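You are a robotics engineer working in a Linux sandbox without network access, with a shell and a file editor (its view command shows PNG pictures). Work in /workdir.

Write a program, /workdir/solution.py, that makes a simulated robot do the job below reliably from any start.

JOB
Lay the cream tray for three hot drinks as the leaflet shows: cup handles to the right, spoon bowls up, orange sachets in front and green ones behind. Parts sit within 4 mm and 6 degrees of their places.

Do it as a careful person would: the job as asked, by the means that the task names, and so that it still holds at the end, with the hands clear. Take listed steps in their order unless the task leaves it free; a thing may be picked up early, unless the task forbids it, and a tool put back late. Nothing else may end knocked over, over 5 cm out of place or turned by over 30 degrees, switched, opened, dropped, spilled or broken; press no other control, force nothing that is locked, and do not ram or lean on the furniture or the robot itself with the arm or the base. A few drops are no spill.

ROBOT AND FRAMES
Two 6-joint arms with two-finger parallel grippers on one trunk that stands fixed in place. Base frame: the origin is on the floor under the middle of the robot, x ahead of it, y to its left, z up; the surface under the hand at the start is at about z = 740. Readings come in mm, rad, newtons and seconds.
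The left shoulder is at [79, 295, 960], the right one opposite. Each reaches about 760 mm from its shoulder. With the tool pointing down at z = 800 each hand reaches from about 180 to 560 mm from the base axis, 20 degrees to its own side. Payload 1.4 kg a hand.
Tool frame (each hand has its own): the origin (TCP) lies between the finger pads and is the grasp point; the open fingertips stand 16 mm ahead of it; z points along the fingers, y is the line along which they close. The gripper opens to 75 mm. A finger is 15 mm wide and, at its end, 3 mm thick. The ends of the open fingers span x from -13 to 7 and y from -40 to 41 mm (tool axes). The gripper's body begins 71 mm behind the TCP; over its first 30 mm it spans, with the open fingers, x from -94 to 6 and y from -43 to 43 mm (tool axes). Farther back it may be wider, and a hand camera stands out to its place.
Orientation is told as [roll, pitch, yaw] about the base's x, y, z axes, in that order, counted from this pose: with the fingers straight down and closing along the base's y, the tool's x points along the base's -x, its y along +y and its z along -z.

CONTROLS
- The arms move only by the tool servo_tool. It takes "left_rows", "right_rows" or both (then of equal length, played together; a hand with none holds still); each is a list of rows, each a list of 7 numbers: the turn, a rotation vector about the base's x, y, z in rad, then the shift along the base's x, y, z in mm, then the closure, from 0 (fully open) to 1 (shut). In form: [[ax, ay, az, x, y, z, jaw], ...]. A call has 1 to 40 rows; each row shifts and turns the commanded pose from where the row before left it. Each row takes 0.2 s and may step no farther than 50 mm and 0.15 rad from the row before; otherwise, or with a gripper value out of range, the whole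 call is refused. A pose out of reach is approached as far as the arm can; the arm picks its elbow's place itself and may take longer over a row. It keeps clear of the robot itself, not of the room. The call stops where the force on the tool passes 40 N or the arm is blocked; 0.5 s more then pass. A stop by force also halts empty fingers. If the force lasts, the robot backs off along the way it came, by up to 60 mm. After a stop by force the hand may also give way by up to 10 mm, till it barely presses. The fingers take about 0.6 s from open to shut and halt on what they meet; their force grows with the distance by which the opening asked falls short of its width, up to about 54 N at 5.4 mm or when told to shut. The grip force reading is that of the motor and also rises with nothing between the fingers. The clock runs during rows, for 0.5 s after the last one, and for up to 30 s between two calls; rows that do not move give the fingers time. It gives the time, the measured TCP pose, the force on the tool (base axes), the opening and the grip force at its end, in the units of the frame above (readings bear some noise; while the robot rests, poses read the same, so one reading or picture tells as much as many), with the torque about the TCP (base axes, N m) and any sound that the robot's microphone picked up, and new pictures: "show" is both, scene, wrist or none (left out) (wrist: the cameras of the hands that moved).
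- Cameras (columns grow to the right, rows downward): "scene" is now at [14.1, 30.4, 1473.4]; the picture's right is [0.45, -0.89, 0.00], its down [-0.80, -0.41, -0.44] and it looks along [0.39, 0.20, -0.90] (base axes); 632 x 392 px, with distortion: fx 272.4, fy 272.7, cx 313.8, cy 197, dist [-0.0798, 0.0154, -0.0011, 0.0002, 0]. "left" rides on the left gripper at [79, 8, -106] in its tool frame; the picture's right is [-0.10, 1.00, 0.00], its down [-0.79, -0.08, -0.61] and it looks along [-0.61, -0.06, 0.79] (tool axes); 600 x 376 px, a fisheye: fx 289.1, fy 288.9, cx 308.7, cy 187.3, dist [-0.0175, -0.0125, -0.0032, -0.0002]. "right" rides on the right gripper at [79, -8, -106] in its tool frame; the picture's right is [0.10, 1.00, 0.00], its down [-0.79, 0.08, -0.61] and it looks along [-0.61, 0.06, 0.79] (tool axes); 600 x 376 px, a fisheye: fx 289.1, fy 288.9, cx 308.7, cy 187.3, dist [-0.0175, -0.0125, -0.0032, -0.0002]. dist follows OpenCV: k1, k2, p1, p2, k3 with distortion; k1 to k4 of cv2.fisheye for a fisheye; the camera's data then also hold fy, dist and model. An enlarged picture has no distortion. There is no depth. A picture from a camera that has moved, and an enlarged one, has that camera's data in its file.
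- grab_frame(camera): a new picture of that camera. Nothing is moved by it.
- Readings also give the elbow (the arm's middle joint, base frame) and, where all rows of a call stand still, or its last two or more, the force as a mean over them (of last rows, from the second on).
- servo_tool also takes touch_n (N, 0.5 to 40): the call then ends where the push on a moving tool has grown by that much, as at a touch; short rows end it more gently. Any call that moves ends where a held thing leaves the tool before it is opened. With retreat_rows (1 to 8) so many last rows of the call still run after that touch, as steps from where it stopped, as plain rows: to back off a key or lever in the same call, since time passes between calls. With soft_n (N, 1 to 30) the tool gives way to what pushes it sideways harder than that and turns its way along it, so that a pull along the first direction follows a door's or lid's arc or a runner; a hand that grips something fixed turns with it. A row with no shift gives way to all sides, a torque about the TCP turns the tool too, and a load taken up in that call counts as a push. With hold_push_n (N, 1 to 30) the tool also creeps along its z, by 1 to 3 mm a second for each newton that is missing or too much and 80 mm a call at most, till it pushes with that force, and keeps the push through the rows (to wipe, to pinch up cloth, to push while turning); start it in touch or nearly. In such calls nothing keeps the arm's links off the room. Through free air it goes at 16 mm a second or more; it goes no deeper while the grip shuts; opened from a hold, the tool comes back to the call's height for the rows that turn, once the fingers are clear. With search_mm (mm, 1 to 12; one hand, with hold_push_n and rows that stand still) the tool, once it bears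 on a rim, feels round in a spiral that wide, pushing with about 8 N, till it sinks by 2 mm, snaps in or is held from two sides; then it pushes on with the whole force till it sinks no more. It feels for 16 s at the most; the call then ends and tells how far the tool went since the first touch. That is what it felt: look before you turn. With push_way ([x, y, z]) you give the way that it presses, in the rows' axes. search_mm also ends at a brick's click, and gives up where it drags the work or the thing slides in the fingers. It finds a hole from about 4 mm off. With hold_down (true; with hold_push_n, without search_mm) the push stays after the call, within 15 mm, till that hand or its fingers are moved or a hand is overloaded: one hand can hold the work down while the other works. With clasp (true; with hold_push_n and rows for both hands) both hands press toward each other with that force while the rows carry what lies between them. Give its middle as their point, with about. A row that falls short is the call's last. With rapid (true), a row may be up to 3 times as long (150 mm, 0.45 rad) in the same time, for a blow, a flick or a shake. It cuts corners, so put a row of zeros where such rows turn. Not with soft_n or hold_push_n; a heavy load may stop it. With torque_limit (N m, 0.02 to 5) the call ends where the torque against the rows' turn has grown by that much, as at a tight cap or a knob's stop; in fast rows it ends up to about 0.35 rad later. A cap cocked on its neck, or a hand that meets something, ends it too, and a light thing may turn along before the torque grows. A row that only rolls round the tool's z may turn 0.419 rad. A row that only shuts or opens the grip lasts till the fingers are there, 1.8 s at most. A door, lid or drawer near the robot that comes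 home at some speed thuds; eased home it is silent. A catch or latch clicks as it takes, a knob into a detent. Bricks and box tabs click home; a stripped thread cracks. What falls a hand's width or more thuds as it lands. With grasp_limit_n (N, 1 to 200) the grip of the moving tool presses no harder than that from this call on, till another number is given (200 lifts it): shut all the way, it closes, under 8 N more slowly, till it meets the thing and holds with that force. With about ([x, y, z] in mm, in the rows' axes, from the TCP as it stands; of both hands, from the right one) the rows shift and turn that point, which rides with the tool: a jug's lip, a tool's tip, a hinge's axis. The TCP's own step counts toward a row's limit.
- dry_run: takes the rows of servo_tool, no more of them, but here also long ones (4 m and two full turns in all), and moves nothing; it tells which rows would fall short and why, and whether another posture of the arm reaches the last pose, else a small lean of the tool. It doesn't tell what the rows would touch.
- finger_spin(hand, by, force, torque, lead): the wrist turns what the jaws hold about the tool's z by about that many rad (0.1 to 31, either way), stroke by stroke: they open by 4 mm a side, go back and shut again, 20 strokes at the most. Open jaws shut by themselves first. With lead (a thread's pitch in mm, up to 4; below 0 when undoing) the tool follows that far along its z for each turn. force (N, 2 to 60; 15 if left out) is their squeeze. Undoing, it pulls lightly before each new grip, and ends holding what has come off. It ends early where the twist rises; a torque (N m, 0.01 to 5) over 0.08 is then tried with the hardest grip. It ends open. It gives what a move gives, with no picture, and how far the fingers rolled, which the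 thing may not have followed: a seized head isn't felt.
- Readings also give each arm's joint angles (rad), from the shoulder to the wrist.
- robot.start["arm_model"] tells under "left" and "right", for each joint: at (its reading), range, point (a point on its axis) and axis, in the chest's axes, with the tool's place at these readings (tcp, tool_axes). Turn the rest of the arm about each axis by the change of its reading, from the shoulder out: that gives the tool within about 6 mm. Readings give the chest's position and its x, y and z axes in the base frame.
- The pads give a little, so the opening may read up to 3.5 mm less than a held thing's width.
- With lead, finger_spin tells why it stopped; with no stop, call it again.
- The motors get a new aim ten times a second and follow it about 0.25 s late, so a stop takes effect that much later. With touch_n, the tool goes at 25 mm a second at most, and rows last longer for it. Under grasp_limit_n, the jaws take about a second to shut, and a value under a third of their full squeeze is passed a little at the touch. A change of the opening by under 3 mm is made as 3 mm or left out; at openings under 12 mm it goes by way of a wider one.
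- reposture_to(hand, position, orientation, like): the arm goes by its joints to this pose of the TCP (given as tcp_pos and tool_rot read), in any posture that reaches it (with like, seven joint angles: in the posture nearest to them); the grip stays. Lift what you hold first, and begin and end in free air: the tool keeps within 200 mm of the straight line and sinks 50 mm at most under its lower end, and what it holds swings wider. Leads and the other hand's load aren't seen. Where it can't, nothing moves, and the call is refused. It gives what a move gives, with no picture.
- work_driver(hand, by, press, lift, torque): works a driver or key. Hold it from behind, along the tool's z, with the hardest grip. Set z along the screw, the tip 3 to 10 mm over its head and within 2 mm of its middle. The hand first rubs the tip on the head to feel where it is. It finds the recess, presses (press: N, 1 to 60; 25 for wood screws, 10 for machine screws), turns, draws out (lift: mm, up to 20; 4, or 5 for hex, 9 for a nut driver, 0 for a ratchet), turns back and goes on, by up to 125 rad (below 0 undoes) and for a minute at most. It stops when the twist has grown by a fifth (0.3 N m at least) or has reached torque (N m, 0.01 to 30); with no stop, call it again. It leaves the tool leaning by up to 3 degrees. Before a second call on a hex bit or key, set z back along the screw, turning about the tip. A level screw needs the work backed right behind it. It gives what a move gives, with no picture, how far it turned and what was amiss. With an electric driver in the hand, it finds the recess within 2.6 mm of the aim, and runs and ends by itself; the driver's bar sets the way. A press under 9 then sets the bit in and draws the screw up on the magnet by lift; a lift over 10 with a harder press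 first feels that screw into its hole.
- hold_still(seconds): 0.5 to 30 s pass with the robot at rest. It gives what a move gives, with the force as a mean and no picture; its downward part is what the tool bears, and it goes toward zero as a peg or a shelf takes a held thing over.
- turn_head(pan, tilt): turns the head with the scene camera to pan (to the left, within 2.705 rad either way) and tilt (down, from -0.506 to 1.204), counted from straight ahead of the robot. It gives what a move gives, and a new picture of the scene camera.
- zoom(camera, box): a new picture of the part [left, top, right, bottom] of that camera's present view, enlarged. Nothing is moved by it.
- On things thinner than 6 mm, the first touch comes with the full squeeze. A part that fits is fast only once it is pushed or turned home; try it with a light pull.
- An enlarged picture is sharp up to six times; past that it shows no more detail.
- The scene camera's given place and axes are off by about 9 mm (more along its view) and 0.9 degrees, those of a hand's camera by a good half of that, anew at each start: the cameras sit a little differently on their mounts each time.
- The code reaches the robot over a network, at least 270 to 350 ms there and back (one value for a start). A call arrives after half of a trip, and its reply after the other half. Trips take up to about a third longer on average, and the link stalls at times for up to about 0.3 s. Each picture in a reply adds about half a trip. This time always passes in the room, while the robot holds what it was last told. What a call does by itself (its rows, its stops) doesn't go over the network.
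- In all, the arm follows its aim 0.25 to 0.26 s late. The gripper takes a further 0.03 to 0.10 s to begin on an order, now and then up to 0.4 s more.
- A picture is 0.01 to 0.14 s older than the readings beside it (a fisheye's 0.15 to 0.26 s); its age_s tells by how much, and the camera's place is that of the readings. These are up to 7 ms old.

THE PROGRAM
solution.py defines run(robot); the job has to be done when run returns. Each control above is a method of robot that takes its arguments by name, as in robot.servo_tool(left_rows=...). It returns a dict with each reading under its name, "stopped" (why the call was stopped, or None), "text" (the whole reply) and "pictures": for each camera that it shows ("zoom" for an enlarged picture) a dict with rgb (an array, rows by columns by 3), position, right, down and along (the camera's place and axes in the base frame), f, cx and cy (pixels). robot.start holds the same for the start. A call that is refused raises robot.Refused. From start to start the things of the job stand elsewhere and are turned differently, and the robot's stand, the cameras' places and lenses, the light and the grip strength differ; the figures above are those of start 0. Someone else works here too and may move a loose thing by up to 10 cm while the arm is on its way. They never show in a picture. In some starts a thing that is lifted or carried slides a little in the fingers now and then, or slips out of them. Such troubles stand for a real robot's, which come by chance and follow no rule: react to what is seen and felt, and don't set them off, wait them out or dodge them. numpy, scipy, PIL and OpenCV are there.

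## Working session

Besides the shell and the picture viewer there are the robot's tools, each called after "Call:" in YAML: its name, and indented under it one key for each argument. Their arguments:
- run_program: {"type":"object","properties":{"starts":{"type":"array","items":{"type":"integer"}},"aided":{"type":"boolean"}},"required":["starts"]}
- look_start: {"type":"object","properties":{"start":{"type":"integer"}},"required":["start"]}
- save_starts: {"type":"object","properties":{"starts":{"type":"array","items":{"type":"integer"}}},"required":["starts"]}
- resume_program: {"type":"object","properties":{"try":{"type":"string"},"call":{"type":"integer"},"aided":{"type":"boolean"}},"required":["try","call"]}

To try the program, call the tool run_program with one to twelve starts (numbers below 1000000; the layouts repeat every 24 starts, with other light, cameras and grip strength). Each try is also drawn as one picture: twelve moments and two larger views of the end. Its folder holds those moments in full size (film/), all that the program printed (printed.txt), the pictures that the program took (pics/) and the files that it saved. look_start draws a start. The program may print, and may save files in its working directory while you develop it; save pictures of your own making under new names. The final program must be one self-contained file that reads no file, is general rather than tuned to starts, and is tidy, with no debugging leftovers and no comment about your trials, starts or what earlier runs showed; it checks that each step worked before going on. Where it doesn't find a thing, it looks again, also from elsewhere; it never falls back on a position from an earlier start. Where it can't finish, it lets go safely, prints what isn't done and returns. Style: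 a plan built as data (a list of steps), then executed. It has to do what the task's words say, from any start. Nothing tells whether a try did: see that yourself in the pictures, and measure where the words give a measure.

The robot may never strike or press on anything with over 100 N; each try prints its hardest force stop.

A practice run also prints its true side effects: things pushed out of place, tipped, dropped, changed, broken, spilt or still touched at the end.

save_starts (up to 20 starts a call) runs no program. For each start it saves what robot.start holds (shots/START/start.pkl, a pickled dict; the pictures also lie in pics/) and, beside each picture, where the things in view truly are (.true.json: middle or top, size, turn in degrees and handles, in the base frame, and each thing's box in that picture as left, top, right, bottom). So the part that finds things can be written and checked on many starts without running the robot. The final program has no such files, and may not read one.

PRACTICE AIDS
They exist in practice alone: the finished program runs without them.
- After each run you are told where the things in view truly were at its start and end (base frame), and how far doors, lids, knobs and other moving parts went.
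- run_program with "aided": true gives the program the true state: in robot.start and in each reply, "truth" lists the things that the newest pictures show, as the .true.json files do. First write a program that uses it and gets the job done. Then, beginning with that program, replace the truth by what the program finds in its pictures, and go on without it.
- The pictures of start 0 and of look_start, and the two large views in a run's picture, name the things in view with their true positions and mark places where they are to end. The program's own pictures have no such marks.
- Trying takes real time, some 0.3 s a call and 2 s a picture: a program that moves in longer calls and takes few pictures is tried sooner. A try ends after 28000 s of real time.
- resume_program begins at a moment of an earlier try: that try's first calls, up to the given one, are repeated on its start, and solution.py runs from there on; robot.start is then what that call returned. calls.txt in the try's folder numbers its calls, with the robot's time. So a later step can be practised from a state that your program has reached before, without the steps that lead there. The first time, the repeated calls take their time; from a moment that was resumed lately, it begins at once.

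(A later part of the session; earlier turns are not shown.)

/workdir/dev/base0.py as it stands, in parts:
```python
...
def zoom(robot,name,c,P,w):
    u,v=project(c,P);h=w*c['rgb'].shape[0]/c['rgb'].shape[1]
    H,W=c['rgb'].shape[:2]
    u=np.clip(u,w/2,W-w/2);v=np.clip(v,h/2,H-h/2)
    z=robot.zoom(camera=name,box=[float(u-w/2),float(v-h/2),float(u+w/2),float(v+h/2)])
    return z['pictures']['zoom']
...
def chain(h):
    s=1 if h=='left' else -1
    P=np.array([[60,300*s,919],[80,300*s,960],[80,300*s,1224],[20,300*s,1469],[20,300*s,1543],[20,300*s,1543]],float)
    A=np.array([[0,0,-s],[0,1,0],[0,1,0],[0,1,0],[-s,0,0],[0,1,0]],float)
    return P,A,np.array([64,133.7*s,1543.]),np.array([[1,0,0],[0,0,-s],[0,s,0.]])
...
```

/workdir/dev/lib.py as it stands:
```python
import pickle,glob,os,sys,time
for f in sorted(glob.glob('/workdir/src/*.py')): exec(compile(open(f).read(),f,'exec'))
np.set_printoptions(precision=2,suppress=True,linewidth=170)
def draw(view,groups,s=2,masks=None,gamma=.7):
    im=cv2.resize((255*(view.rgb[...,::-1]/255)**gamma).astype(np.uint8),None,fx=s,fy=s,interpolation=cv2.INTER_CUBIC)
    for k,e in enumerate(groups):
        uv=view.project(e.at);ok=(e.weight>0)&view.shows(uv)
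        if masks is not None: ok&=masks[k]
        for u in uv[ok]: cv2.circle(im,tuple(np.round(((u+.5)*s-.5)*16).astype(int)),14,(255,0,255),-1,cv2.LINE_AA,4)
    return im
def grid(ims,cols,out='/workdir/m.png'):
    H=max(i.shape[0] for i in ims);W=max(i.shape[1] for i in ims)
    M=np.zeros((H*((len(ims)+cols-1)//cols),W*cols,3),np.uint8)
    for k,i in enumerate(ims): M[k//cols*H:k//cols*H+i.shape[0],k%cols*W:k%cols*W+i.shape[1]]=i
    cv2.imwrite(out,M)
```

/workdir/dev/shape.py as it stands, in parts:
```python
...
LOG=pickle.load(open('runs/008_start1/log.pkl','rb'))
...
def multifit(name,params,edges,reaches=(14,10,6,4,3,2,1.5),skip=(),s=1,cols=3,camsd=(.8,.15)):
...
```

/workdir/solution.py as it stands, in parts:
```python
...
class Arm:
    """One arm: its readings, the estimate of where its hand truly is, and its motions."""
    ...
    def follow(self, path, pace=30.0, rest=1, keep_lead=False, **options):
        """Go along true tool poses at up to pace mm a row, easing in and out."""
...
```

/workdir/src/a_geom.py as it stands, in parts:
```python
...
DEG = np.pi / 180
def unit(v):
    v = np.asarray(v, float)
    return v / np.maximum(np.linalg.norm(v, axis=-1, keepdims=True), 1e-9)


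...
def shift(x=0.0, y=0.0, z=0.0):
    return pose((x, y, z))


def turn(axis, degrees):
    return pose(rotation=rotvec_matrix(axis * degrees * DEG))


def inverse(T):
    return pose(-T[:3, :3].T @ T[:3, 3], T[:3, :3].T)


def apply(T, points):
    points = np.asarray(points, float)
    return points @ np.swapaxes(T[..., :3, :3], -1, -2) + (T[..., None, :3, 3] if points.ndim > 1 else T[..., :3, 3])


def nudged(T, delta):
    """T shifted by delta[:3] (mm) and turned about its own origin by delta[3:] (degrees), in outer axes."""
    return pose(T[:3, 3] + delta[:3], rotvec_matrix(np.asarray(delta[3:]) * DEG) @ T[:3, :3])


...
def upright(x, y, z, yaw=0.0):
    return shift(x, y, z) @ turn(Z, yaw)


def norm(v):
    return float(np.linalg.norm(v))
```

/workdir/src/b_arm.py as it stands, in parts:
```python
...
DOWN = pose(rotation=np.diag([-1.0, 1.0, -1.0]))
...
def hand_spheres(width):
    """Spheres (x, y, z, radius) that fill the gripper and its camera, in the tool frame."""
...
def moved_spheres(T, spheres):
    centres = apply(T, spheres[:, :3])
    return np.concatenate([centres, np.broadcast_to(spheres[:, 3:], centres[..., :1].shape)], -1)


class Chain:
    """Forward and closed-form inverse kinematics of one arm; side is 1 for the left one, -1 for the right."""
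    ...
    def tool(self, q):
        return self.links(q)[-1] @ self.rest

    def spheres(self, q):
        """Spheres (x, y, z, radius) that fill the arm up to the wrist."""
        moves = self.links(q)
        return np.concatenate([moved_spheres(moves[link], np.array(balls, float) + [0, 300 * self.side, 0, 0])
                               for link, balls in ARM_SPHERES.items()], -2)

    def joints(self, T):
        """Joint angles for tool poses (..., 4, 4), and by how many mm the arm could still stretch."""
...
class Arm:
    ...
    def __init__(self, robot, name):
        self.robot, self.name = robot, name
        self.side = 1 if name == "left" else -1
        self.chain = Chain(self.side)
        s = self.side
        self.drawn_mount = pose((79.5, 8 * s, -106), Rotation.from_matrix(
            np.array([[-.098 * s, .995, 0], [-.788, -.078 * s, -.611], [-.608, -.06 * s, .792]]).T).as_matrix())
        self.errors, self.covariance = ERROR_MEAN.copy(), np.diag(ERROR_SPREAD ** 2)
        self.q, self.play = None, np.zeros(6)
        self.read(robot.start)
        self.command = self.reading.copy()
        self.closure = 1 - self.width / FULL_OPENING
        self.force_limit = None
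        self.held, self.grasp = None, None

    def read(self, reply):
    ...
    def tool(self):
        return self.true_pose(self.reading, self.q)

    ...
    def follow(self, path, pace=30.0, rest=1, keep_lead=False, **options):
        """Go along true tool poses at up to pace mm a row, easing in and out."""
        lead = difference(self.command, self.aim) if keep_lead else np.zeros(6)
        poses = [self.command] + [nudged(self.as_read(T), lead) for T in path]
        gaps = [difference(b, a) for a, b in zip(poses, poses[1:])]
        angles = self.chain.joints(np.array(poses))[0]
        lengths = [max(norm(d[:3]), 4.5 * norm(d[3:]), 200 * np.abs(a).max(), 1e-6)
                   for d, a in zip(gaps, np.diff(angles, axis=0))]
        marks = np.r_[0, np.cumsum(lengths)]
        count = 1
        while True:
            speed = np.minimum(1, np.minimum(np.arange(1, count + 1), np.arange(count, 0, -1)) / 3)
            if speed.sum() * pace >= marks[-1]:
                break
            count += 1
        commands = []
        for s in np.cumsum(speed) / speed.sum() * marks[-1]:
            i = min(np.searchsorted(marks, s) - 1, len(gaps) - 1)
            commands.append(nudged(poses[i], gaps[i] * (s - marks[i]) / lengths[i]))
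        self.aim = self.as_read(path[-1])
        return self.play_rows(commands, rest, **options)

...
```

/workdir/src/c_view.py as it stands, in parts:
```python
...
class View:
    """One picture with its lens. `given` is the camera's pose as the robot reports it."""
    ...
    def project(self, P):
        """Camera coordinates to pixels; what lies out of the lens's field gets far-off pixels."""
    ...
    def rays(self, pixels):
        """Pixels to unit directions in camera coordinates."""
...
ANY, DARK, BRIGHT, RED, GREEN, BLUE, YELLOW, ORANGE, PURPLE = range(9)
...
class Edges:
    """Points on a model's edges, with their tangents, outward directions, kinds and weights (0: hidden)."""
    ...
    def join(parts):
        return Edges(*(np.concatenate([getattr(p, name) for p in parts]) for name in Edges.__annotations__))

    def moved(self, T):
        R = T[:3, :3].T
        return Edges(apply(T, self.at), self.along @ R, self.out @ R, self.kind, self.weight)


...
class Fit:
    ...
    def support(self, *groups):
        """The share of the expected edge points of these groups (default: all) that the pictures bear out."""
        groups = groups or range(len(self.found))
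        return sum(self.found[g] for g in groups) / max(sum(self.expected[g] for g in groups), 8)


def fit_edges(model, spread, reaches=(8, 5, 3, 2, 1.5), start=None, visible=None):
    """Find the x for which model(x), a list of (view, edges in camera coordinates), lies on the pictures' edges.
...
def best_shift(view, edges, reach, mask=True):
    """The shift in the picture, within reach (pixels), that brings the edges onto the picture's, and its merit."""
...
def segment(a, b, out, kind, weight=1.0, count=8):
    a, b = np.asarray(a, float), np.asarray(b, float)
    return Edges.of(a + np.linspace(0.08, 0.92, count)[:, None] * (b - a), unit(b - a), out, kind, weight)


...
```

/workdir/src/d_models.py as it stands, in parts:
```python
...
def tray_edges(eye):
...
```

View /workdir/m.png

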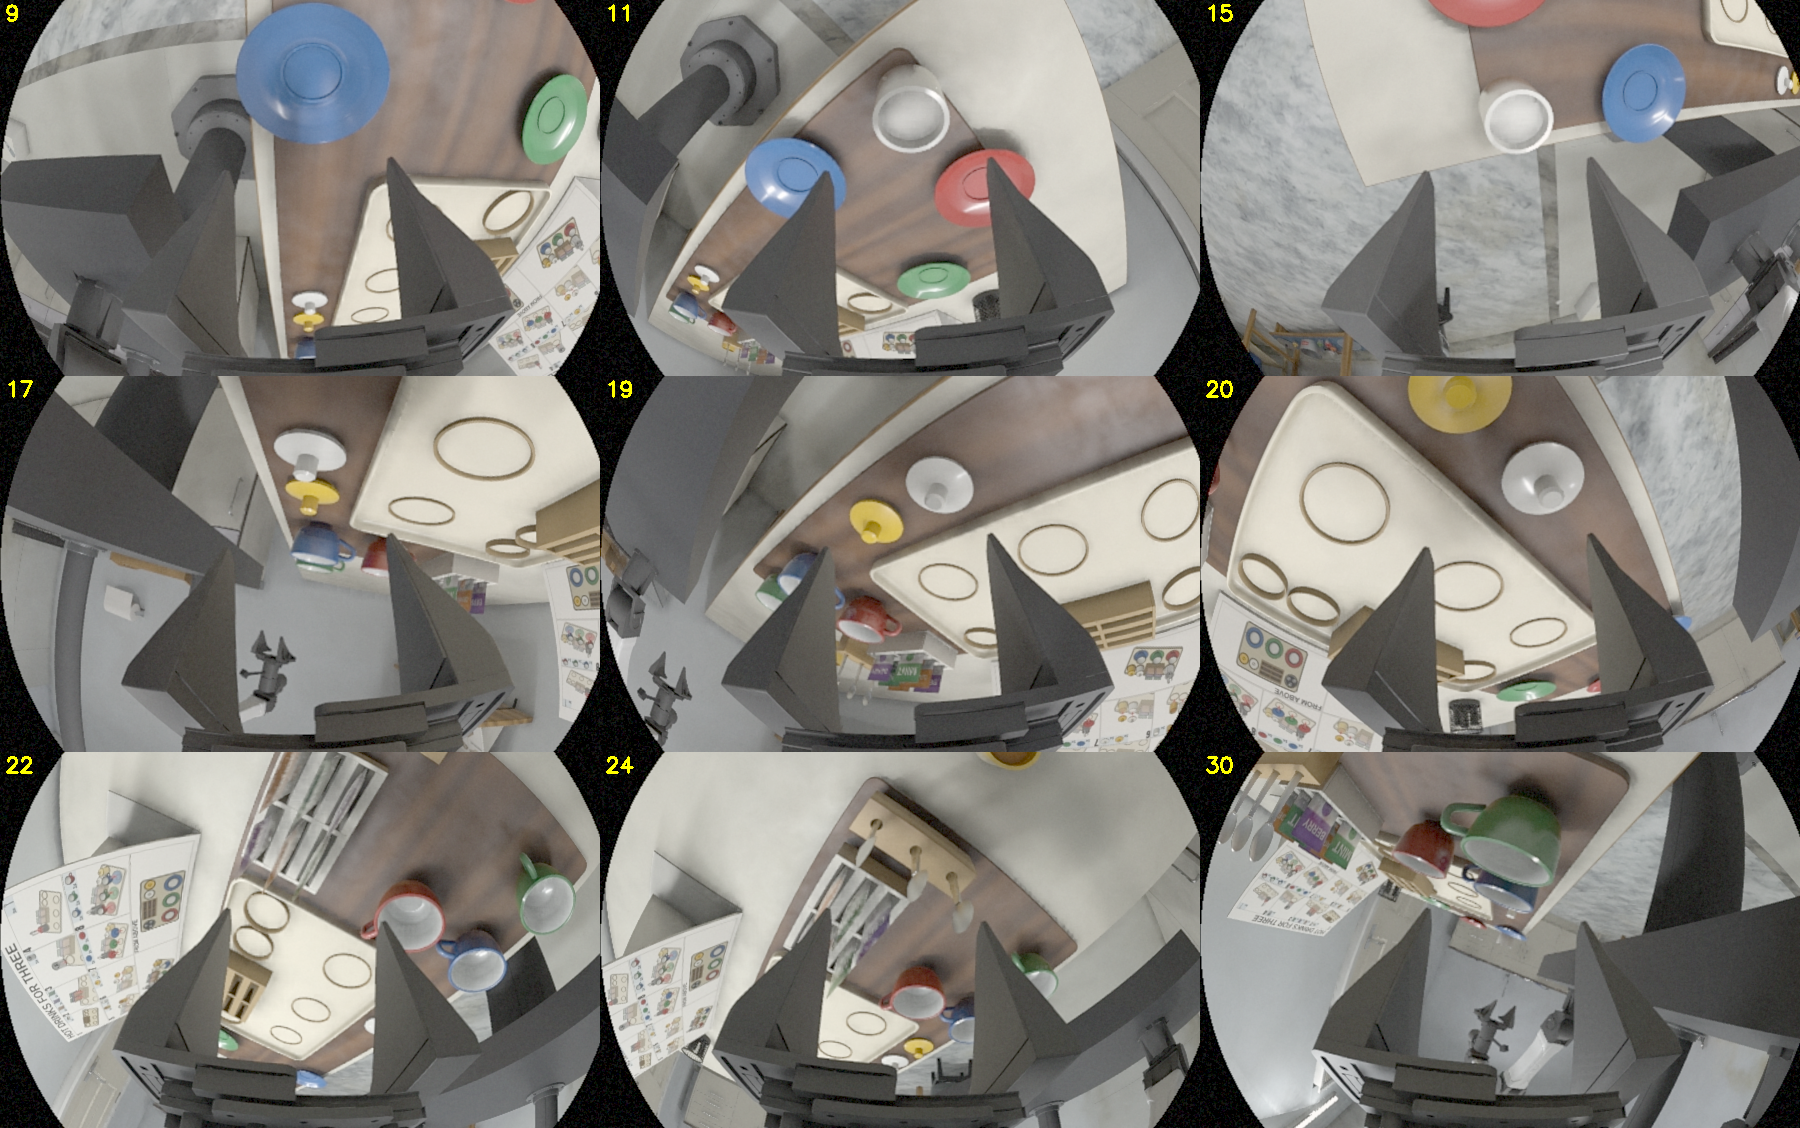

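```bash
cd /workdir && cat > dev/t.py <<'E'
exec(open('dev/shape.py').read())
def tri2(obs):
    A=np.zeros((3,3));b=np.zeros(3);R=[]
    for i,u in obs:
        l=LOG[i];d=l['cam'][:3,:3]@View(l['pic']).rays(u);M=np.eye(3)-np.outer(d,d);A+=M;b+=M@l['cam'][:3,3];R.append((M,l['cam'][:3,3]))
    P=np.linalg.solve(A,b);return P,[round(norm(M@(P-c)),1) for M,c in R]
print(tri2([(9,(161,156)),(15,(488,189))]),tri2([(9,(131,218)),(15,(473,226))]))
print('leaf',tri2([(22,(199,85)),(24,(141,160))]),tri2([(22,(1,141))]+[(30,(27,168))]))
sc=[l for l in LOG if l['name']=='scene'][0];v=View(sc['pic']);print(v.given)
im=draw(v,[],2.5,gamma=.6)
for z in (870,890,910):
  for P in [np.array([[160,y,z] for y in np.linspace(-420,420,30)]),np.array([[x,420,z] for x in np.linspace(-100,160,30)])]:
    cv2.polylines(im,[((v.project(apply(inverse(v.given),P))+.5)*2.5).astype(np.int32)],False,(255,0,255),1)
cv2.imwrite('m.png',im)
E
python dev/t.py
```

```text
(array([184.56, 450.11, 826.16]), [3.1, 3.1]) (array([256.58, 546.45, 933.08]), [20.5, 20.5])
leaf (array([668.64, -15.61, 734.34]), [0.9, 0.9]) (array([727.78, -80.89, 990.38]), [4.1, 4.1])
[[   0.34   -0.79    0.51   26.  ]
 [  -0.94   -0.29    0.19   26.3 ]
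 [   0.     -0.54   -0.84 1482.1 ]
 [   0.      0.      0.      1.  ]]
```

View /workdir/m.png

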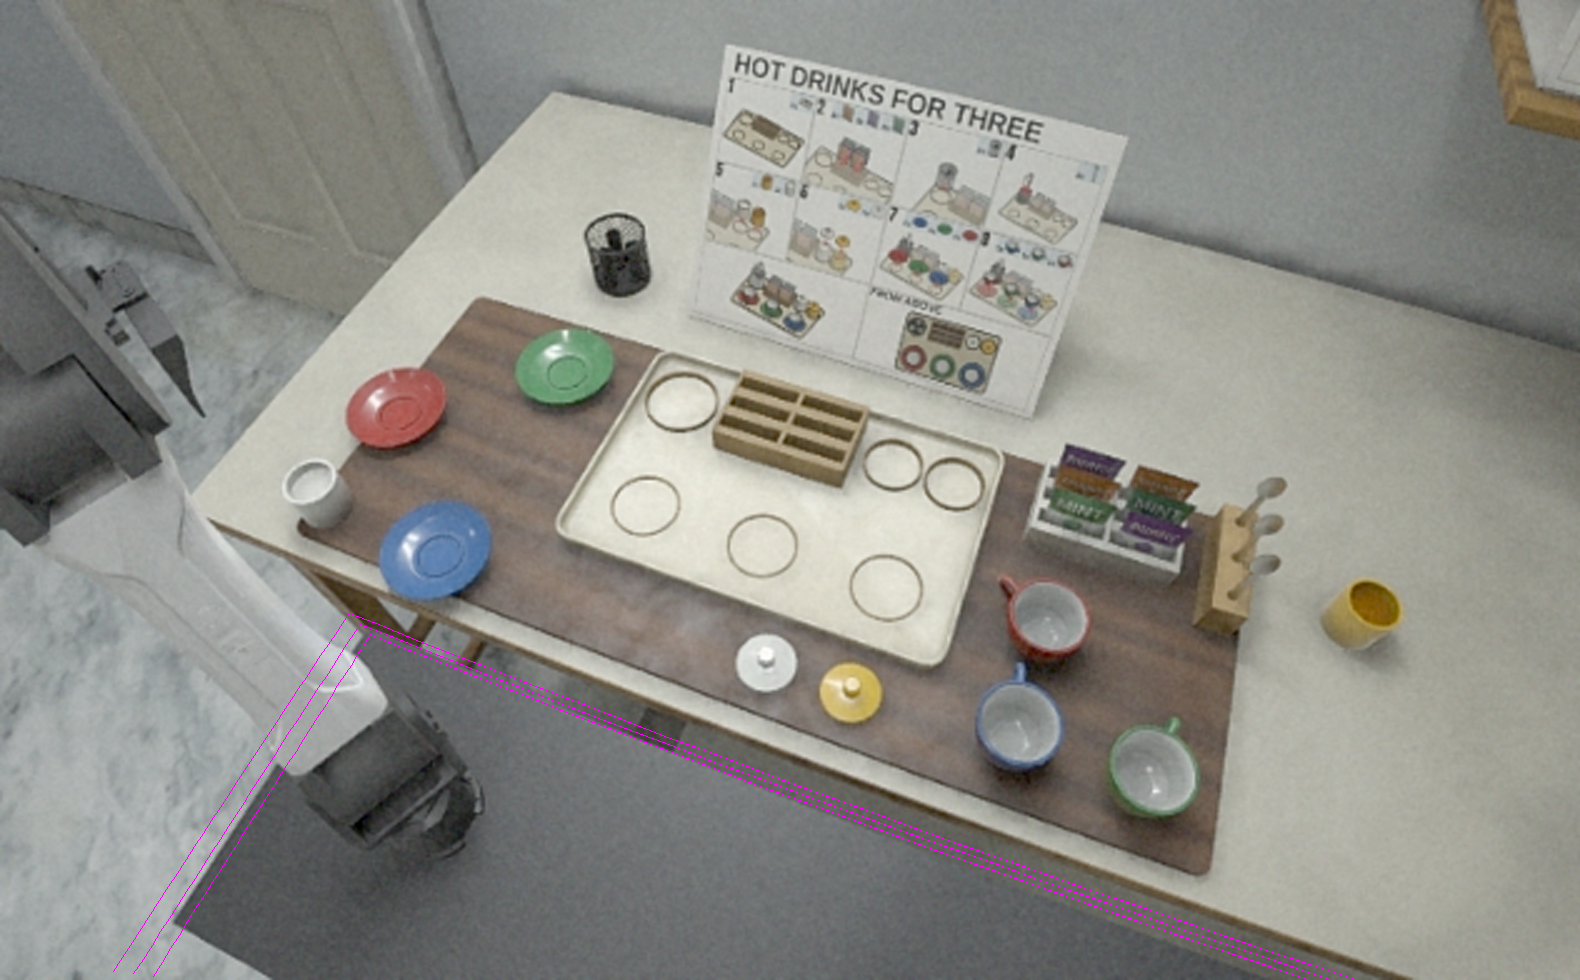

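```bash
cd /workdir && cat > dev/t.py <<'E'
exec(open('dev/shape.py').read())
import shutil
sc=[l for l in LOG if l['name']=='scene'][0];v=View(sc['pic']);TT=upright(466,186,749)
zs=[View(l['zoom']) for l in LOG if l['name']=='scenetray']
E=tray_edges(apply(inverse(TT),v.given[:3,3])).moved(TT)
sh,m=best_shift(v,E.moved(inverse(v.given)),12);p,q=v.rays([v.centre+sh,v.centre]);x0=np.r_[0,0,0,v.given[:3,:3]@np.cross(p,q)/DEG]
f=fit_edges(lambda x:[(z,E.moved(inverse(nudged(v.given,x)))) for z in [v]+zs],[9,9,12,1,1,1],(8,8,5,3,2,1.5),x0);SC=nudged(v.given,f.x);print(f.x,f.support(),np.sqrt(np.diag(f.covariance)))
sc['cam']=SC
for l in LOG:
    if l['name'].startswith('s_'):l['cam']=SC
pickle.dump(LOG,open('runs/008_start1/log.pkl','wb'))
def tri2(obs):
    A=np.zeros((3,3));b=np.zeros(3);R=[]
    for i,u in obs:
        l=LOG[i];d=l['cam'][:3,:3]@View(l['pic']).rays(u);M=np.eye(3)-np.outer(d,d);A+=M;b+=M@l['cam'][:3,3];R.append((M,l['cam'][:3,3]))
    P=np.linalg.solve(A,b);return P,[round(norm(M@(P-c)),1) for M,c in R]
k=[i for i,l in enumerate(LOG) if l['name']=='scene'][0]
print('top right',tri2([(k,(1128/2.5,137/2.5)),(22,(73,290))]),tri2([(k,(1128/2.5,137/2.5)),(22,(1,141))]),'top left',tri2([(k,(727/2.5,45/2.5)),(22,(73,290))]),tri2([(k,(1032/2.5,417/2.5)),(22,(199,85)),(24,(141,160))]))
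for u in ((1032,417),(688,317)):
    d=SC[:3,:3]@v.rays(np.array(u)/2.5);print(SC[:3,3]+d*(740-SC[2,3])/d[2])
base=list(LOG)
LOG[:]=[dict(name='p',cam=base[i]['cam'],zoom=base[i]['pic']) for i in (9,15,17,19,22,30,20,k)]
def e(p,eye):
    c=lambda x,y,z:np.array([x,y,z])
    f,l,t,b=p['f'],p['l'],p['t'],p['b']
    return Edges.join([segment(c(f,-l,t),c(f,l,t),Z,ANY,1,80),segment(c(f,-l,b),c(f,l,b),-Z,ANY,1,80),segment(c(f,l,b),c(f,l,t),Y,ANY,1,10),segment(c(f,l,t),c(-80,l,t),Z,ANY,1,20)])
multifit('p',dict(x=(0,.01),y=(0,.01),z=(0,.01),f=(165,10),l=(420,10),t=(870,10),b=(820,10)),e,reaches=(25,25,15,10,6,4,3,2),camsd=(5,.3))
E
python dev/t.py | sed 's/np.float64//g'
```

```text
[ 1.04 -8.45 11.   -0.08  0.02  1.03] 0.9567567567567568 [1.38 1.5  1.16 0.09 0.11 0.05]
top right (array([ 641.66,  -13.45, 1058.39]), [45.7, 45.7]) (array([816.26, -25.66, 986.11]), [15.6, 15.6]) top left (array([ 808.26,  385.05, 1003.06]), [6.0, 6.0]) (array([662.12, -29.75, 750.05]), [1.4, 3.6, 2.7])
[670.22 -31.76 740.  ]
[669.62 388.55 740.  ]
{'x': (0.0, 0.01), 'y': (0.0, 0.01), 'z': (-0.0, 0.01), 'f': (170.65, 2.17), 'l': (430.41, 3.08), 't': (862.81, 2.04), 'b': (800.39, 2.28)} [(0.48), (0.82), (0.9), (0.36), (0.62), (0.75), (1.0), (0.66)]
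[[  0.28  -0.88   3.8    0.03  -0.02   0.14]
 [  3.26  -5.61  -1.82  -0.03  -0.02   0.07]
 [  3.87  -0.     2.71   0.04   0.01   0.04]
 [ -3.26   0.     0.83   0.     0.03   0.03]
 [ -0.02  -0.16  -0.44   0.08  -0.01   0.07]
 [  4.31   0.81   3.57   0.18   0.03  -0.05]
 [  5.32   2.11   1.18   0.07  -0.03  -0.12]
 [-15.17   1.12  -3.12   0.07   0.62   0.  ]]
```

View /workdir/m.png

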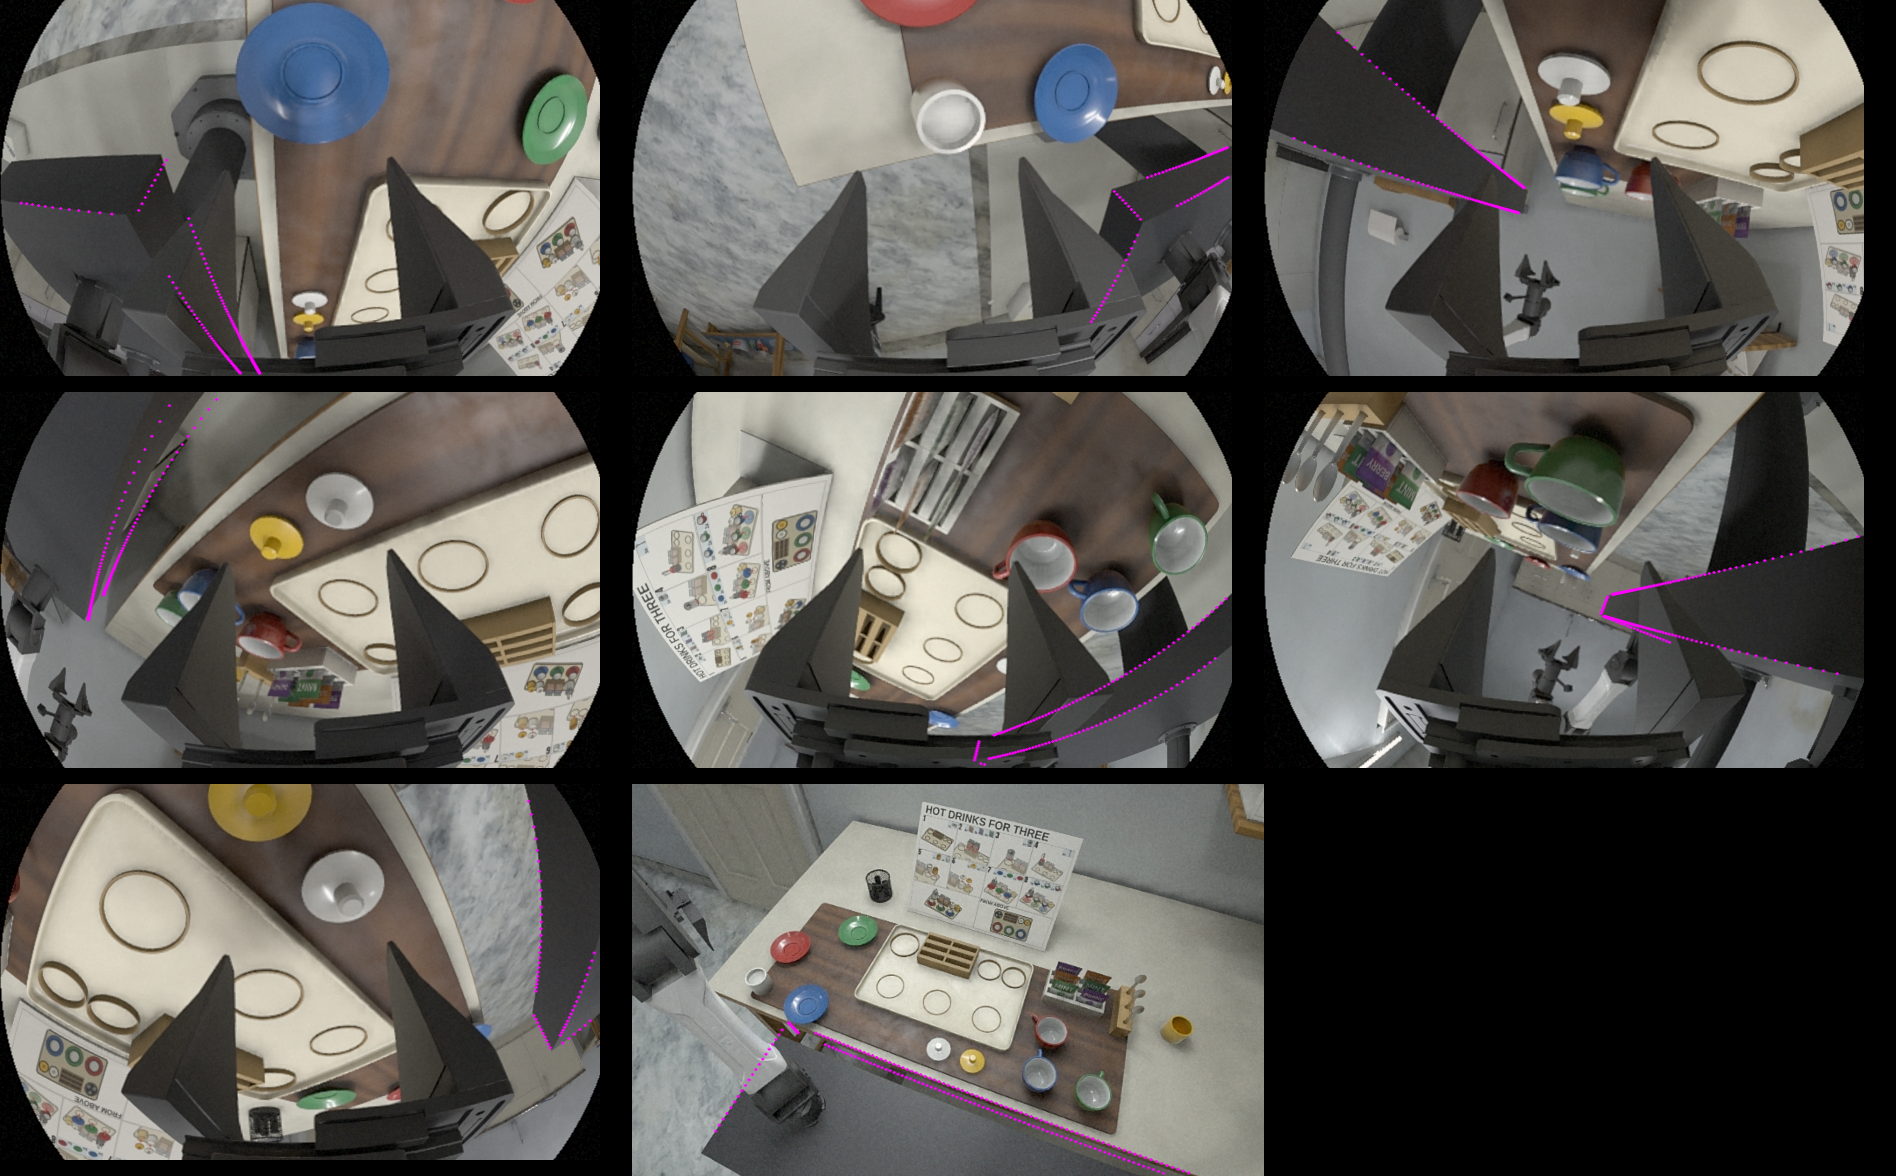

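```bash
cd /workdir
cat > dev/t.py <<'E'
exec(open('dev/lib.py').read())
ch=Chain(1);eye=np.array([26,26,1482.])
G=np.array([[x,y,770] for x in range(200,780,20) for y in range(100,860,20)],float)
res=[]
for h in (60,75,90,105):
  for q2 in (-.6,-.4,-.2,0,.2):
    for q3 in (1.6,1.9,2.2):
      for pitch in (np.pi,np.pi-.4):
        q=np.array([-h*DEG,q2,q3,pitch-q2-q3,np.pi/2,0])
        if q[3]>1.5: continue
        T=ch.tool(q);S=np.vstack([ch.spheres(q),moved_spheres(T,hand_spheres(75))])
        d=unit(G-eye);c=S[:,:3]-eye;t=d@c.T;hid=((c*c).sum(1)-t*t<(S[:,3]+8)**2).any(1)
        res.append((hid.sum(),h,q2,q3,round(pitch,2),T[:3,3].round(),G[hid][:,0].max() if hid.any() else 0,G[hid][:,1].min() if hid.any() else 0))
for r in sorted(res,key=lambda r:r[0])[:25]:
    if r[5][2]>930:print(r)
print(ch.joints(shift(200,600,1000)@turn(Z,65)@DOWN))
E
python dev/t.py | sed 's/np.float64//g;s/np.int64//g'
```

```text
((1), 105, 0.2, 1.6, 3.14, array([-13., 571., 981.]), (200.0), (840.0))
((1), 105, 0.2, 1.6, 2.74, array([-38., 665., 983.]), (200.0), (840.0))
((16), 90, 0.2, 1.6, 3.14, array([ 60., 581., 981.]), (240.0), (660.0))
((16), 90, 0.2, 1.6, 2.74, array([ 60., 678., 983.]), (240.0), (660.0))
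((28), 105, 0, 1.6, 2.74, array([ -23.,  609., 1038.]), (260.0), (620.0))
((28), 105, 0, 1.9, 3.14, array([  1., 519., 961.]), (260.0), (620.0))
((28), 105, 0, 1.9, 2.74, array([-24., 613., 963.]), (260.0), (620.0))
((34), 90, 0, 1.6, 2.74, array([  60.,  620., 1038.]), (260.0), (600.0))
((34), 90, 0, 1.9, 3.14, array([ 60., 527., 961.]), (260.0), (600.0))
((34), 90, 0, 1.9, 2.74, array([ 60., 624., 963.]), (260.0), (600.0))
((40), 75, 0.2, 1.6, 3.14, array([133., 571., 981.]), (280.0), (560.0))
((40), 75, 0.2, 1.6, 2.74, array([158., 665., 983.]), (280.0), (560.0))
(array([-1.13,  0.41,  1.25,  1.48,  1.57,  0.  ]), (63.87405531815807))
```

```bash
cd /workdir && cat > dev/x_sur.py <<'E'

import pickle
def run(robot):
    for n,q in (('left',[-1.7,.25,1.55,1.34,1.57,0]),('right',[-1.2,.25,1.55,1.34,1.57,0])):
        a=Arm(robot,n);a.errors*=0;q0=a.q
        r=a.follow([a.chain.tool(q0+(np.array(q)-q0)*t) for t in np.linspace(0,1,10)[1:]],pace=40)
        if r:print(r)
    r=robot.turn_head(pan=.3,tilt=1.0);L=dict(scene=r['pictures']['scene'],truth=r.get('truth'),reply={k:v for k,v in r.items() if k!='pictures'},tiles=[])
    for j in range(4):
        for i in range(5):
            x,y=20+i*118,10+j*80
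            L['tiles'].append(robot.zoom(camera='scene',box=[x,y,x+140,y+140*392/632])['pictures']['zoom'])
    pickle.dump(L,open('log.pkl','wb'))
E
cat src/*.py dev/x_sur.py > solution.py; df -h /workdir | tail -1
```

```text
/dev/vda        252G  2.0G   80G   3% /
```

Call:
run_program:
  starts: [0,2,3,7]
  aided: true

```text
start 0: the program ran to its end; ended at 19 s after 23 calls; force stops 0; side effects: none; picture: runs/010_start0/film.png
truly, at the start (base frame, mm): cream guest tray middle [420.0, 270.0, 768.0], turned -90.0 degrees; red saucer middle [387.0, 739.0, 757.0], turned -95.0 degrees; red cup middle [366.0, 5.0, 775.0], turned 60.0 degrees; green saucer middle [498.0, 553.0, 759.0], turned 105.0 degrees; green cup middle [266.0, -118.0, 775.0], turned -15.0 degrees; blue saucer middle [265.0, 555.0, 759.0], turned -90.0 degrees; blue cup middle [267.0, 0.0, 775.0], turned 10.0 degrees; small mesh holder middle [594.0, 785.0, 776.0], turned 174.0 degrees; little spoon middle [443.0, -162.0, 814.0], turned -90.0 degrees; little spoon middle [485.0, -162.0, 814.0], turned -90.0 degrees; little spoon middle [527.0, -162.0, 814.0], turned -90.0 degrees; green sachet middle [498.0, -77.0, 794.0], turned -90.0 degrees; green sachet middle [471.0, -7.0, 794.0], turned -90.0 degrees; purple sachet middle [525.0, -7.0, 794.0], turned -90.0 degrees; purple sachet middle [471.0, -77.0, 794.0], turned -90.0 degrees; orange sachet middle [525.0, -77.0, 794.0], turned -90.0 degrees
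truly, at the end (base frame, mm): cream guest tray middle [420.0, 270.0, 768.0], turned -90.0 degrees; red saucer middle [387.0, 739.0, 757.0], turned -95.0 degrees; red cup middle [366.0, 5.0, 775.0], turned 60.0 degrees; green saucer middle [498.0, 553.0, 759.0], turned 105.0 degrees; green cup middle [266.0, -118.0, 775.0], turned -15.0 degrees; blue saucer middle [265.0, 555.0, 759.0], turned -90.0 degrees; blue cup middle [267.0, 0.0, 775.0], turned 10.0 degrees; small mesh holder middle [594.0, 785.0, 776.0], turned 174.0 degrees; little spoon middle [443.0, -162.0, 814.0], turned -90.0 degrees; little spoon middle [485.0, -162.0, 814.0], turned -90.0 degrees; little spoon middle [527.0, -162.0, 814.0], turned -90.0 degrees; green sachet middle [498.0, -77.0, 794.0], turned -90.0 degrees; green sachet middle [471.0, -7.0, 794.0], turned -90.0 degrees; purple sachet middle [525.0, -7.0, 794.0], turned -90.0 degrees; purple sachet middle [471.0, -77.0, 794.0], turned -90.0 degrees; orange sachet middle [525.0, -77.0, 794.0], turned -90.0 degrees

start 2: the program ran to its end; ended at 17 s after 23 calls; force stops 0; side effects: none; picture: runs/010_start2/film.png
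truly, at the start (base frame, mm): cream guest tray middle [420.0, 220.0, 768.0], turned -90.0 degrees; red saucer middle [360.0, 615.0, 759.0], turned -90.0 degrees; red cup middle [366.0, -45.0, 775.0], turned 60.0 degrees; green saucer middle [551.0, 527.0, 759.0], turned -91.0 degrees; green cup middle [279.0, -177.0, 775.0], turned -128.0 degrees; blue saucer middle [265.0, 505.0, 759.0], turned -90.0 degrees; blue cup middle [267.0, -50.0, 775.0], turned 10.0 degrees; small mesh holder middle [494.0, 659.0, 785.0], turned 171.0 degrees; little spoon middle [443.0, -212.0, 814.0], turned -90.0 degrees; little spoon middle [485.0, -212.0, 814.0], turned -90.0 degrees; little spoon middle [527.0, -212.0, 814.0], turned -90.0 degrees; green sachet middle [498.0, -127.0, 794.0], turned -90.0 degrees; green sachet middle [471.0, -57.0, 794.0], turned -90.0 degrees; purple sachet middle [525.0, -57.0, 794.0], turned -90.0 degrees; purple sachet middle [471.0, -127.0, 794.0], turned -90.0 degrees; orange sachet middle [525.0, -127.0, 794.0], turned -90.0 degrees
truly, at the end (base frame, mm): cream guest tray middle [420.0, 220.0, 768.0], turned -90.0 degrees; red saucer middle [360.0, 615.0, 759.0], turned -90.0 degrees; red cup middle [366.0, -45.0, 775.0], turned 60.0 degrees; green saucer middle [551.0, 527.0, 759.0], turned -91.0 degrees; green cup middle [279.0, -177.0, 775.0], turned -128.0 degrees; blue saucer middle [265.0, 505.0, 759.0], turned -90.0 degrees; blue cup middle [267.0, -50.0, 775.0], turned 10.0 degrees; small mesh holder middle [494.0, 659.0, 785.0], turned 171.0 degrees; little spoon middle [443.0, -212.0, 814.0], turned -90.0 degrees; little spoon middle [485.0, -212.0, 814.0], turned -90.0 degrees; little spoon middle [527.0, -212.0, 814.0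], turned -90.0 degrees; green sachet middle [498.0, -127.0, 794.0], turned -90.0 degrees; green sachet middle [471.0, -57.0, 794.0], turned -90.0 degrees; purple sachet middle [525.0, -57.0, 794.0], turned -90.0 degrees; purple sachet middle [471.0, -127.0, 794.0], turned -90.0 degrees; orange sachet middle [525.0, -127.0, 794.0], turned -90.0 degrees

start 3: the program crashed; ended at 0 s after 1 calls; force stops 0; side effects: none; picture: runs/010_start3/film.png
truly, at the start (base frame, mm): cream guest tray middle [420.0, 220.0, 768.0], turned -90.0 degrees; red saucer middle [351.0, 688.0, 757.0], turned -168.0 degrees; red cup middle [366.0, -45.0, 775.0], turned 60.0 degrees; green saucer middle [485.0, 510.0, 759.0], turned -90.0 degrees; green cup middle [267.0, -168.0, 775.0], turned -15.0 degrees; blue saucer middle [246.0, 532.0, 759.0], turned -64.0 degrees; blue cup middle [267.0, -50.0, 775.0], turned 10.0 degrees; small mesh holder middle [691.0, 535.0, 776.0], turned 108.0 degrees; little spoon middle [444.0, -212.0, 814.0], turned -90.0 degrees; little spoon middle [486.0, -212.0, 814.0], turned -90.0 degrees; little spoon middle [528.0, -212.0, 814.0], turned -90.0 degrees; green sachet middle [498.0, -127.0, 794.0], turned -90.0 degrees; green sachet middle [471.0, -57.0, 794.0], turned -90.0 degrees; purple sachet middle [525.0, -57.0, 794.0], turned -90.0 degrees; purple sachet middle [471.0, -127.0, 794.0], turned -90.0 degrees; orange sachet middle [525.0, -127.0, 794.0], turned -90.0 degrees
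truly, at the end (base frame, mm): cream guest tray middle [420.0, 220.0, 768.0], turned -90.0 degrees; red saucer middle [351.0, 688.0, 757.0], turned -168.0 degrees; red cup middle [366.0, -45.0, 775.0], turned 60.0 degrees; green saucer middle [485.0, 510.0, 759.0], turned -90.0 degrees; green cup middle [267.0, -168.0, 775.0], turned -15.0 degrees; blue saucer middle [246.0, 532.0, 759.0], turned -64.0 degrees; blue cup middle [267.0, -50.0, 775.0], turned 10.0 degrees; small mesh holder middle [691.0, 535.0, 776.0], turned 108.0 degrees; little spoon middle [444.0, -212.0, 814.0], turned -90.0 degrees; little spoon middle [486.0, -212.0, 814.0], turned -90.0 degrees; little spoon middle [528.0, -212.0, 814.0], turned -90.0 degrees; green sachet middle [498.0, -127.0, 794.0], turned -90.0 degrees; green sachet middle [471.0, -57.0, 794.0], turned -90.0 degrees; purple sachet middle [525.0, -57.0, 794.0], turned -90.0 degrees; purple sachet middle [471.0, -127.0, 794.0], turned -90.0 degrees; orange sachet middle [525.0, -127.0, 794.0], turned -90.0 degrees
Traceback (most recent call last):
  File "solution.py", line 625, in run
    r=a.follow([a.chain.tool(q0+(np.array(q)-q0)*t) for t in np.linspace(0,1,10)[1:]],pace=40)
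  File "solution.py", line 308, in follow
    return self.play_rows(commands, rest, **options)
           ~~~~~~~~~~~~~~^^^^^^^^^^^^^^^^^^^^^^^^^^^
  File "solution.py", line 280, in play_rows
    reply = self.robot.servo_tool(**{self.name + "_rows": rows}, **options)
Refused: -0.0013333333333331865 is not a number from 0 to 1

start 7: the program crashed; ended at 0 s after 1 calls; force stops 0; side effects: none; picture: runs/010_start7/film.png
truly, at the start (base frame, mm): cream guest tray middle [416.0, 301.0, 768.0], turned -91.0 degrees; red saucer middle [379.0, 788.0, 755.0], turned -156.0 degrees; red cup middle [359.0, 37.0, 775.0], turned 59.0 degrees; green saucer middle [484.0, 590.0, 759.0], turned -91.0 degrees; green cup middle [259.0, -86.0, 775.0], turned -16.0 degrees; blue saucer middle [264.0, 587.0, 759.0], turned -91.0 degrees; blue cup middle [260.0, 32.0, 775.0], turned 9.0 degrees; small mesh holder middle [550.0, 744.0, 785.0], turned -39.0 degrees; little spoon middle [435.0, -131.0, 814.0], turned -91.0 degrees; little spoon middle [477.0, -132.0, 814.0], turned -91.0 degrees; little spoon middle [519.0, -132.0, 814.0], turned -91.0 degrees; green sachet middle [491.0, -47.0, 794.0], turned -91.0 degrees; green sachet middle [464.0, 23.0, 794.0], turned -91.0 degrees; purple sachet middle [518.0, 23.0, 794.0], turned -91.0 degrees; purple sachet middle [464.0, -47.0, 794.0], turned -91.0 degrees; orange sachet middle [518.0, -47.0, 794.0], turned -91.0 degrees
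truly, at the end (base frame, mm): cream guest tray middle [416.0, 301.0, 768.0], turned -91.0 degrees; red saucer middle [379.0, 788.0, 755.0], turned -156.0 degrees; red cup middle [359.0, 37.0, 775.0], turned 59.0 degrees; green saucer middle [484.0, 590.0, 759.0], turned -91.0 degrees; green cup middle [259.0, -86.0, 775.0], turned -16.0 degrees; blue saucer middle [264.0, 587.0, 759.0], turned -91.0 degrees; blue cup middle [260.0, 32.0, 775.0], turned 9.0 degrees; small mesh holder middle [550.0, 744.0, 785.0], turned -39.0 degrees; little spoon middle [435.0, -131.0, 814.0], turned -91.0 degrees; little spoon middle [477.0, -132.0, 814.0], turned -91.0 degrees; little spoon middle [519.0, -132.0, 814.0], turned -91.0 degrees; green sachet middle [491.0, -47.0, 794.0], turned -91.0 degrees; green sachet middle [464.0, 23.0, 794.0], turned -91.0 degrees; purple sachet middle [518.0, 23.0, 794.0], turned -91.0 degrees; purple sachet middle [464.0, -47.0, 794.0], turned -91.0 degrees; orange sachet middle [518.0, -47.0, 794.0], turned -91.0 degrees
Traceback (most recent call last):
  File "solution.py", line 625, in run
    r=a.follow([a.chain.tool(q0+(np.array(q)-q0)*t) for t in np.linspace(0,1,10)[1:]],pace=40)
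  File "solution.py", line 308, in follow
    return self.play_rows(commands, rest, **options)
           ~~~~~~~~~~~~~~^^^^^^^^^^^^^^^^^^^^^^^^^^^
  File "solution.py", line 280, in play_rows
    reply = self.robot.servo_tool(**{self.name + "_rows": rows}, **options)
Refused: row 3 steps farther than a row can; nothing moved
```

```bash
cd /workdir && sed -i 's|self.closure = 1 - self.width / FULL_OPENING|self.closure = float(np.clip(1 - self.width / FULL_OPENING, 0, 1))|; s|4.5 \* norm(d\[3:\])|6 * norm(d[3:])|' src/b_arm.py && cat src/*.py dev/x_sur.py > solution.py; python - <<'E'
import pickle
L=pickle.load(open('/workdir/runs/010_start0/log.pkl','rb'));print(L['truth'][:2],len(L['truth']),L['reply'].keys());print({k:v for k,v in L['tiles'][0].items() if k!='rgb'},L['tiles'][0]['rgb'].shape,{k:v for k,v in L['scene'].items() if k!='rgb'})
E
```

```text
[{'name': 'cream guest tray', 'centre': [420.0, 270.0, 768.0], 'size': [400.0, 260.0, 38.0], 'yaw': -90.0, 'tilt': 0, 'foot_top_z': [749.0, 787.0]}, {'name': 'red saucer', 'centre': [387.0, 739.0, 757.0], 'size': [110.0, 110.0, 20.0], 'yaw': -95.0, 'tilt': 15, 'foot_top_z': [732.0, 782.0]}] 16 dict_keys(['stopped', 'text', 'clock', 'left_tcp_pos', 'left_tool_rot', 'left_wrist_force', 'left_torque', 'left_grip_width', 'left_finger_force', 'left_joint angles', 'left_elbow', 'right_tcp_pos', 'right_tool_rot', 'right_wrist_force', 'right_torque', 'right_grip_width', 'right_finger_force', 'right_joint angles', 'right_elbow', 'chest position', 'chest axes', 'head pan, tilt', 'truth'])
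{'position': array([  27.3,   22.7, 1482.1]), 'right': array([ 0.2957, -0.9553,  0.    ]), 'down': array([-0.803 , -0.2485, -0.5416]), 'along': array([ 0.5174,  0.1601, -0.8406]), 'f': 1034.1, 'cx': 1236.1, 'cy': 782.5, 'age_s': 0.029} (389, 632, 3) {'position': array([  27.3,   22.7, 1482.1]), 'right': array([ 0.2957, -0.9553,  0.    ]), 'down': array([-0.8031, -0.2486, -0.5416]), 'along': array([ 0.5174,  0.1602, -0.8407]), 'f': 272.4, 'cx': 313.8, 'cy': 197.0, 'fy': 272.7, 'dist': array([-0.0798,  0.0154, -0.0011,  0.0002,  0.    ]), 'model': 'radial', 'age_s': 0.04}
```

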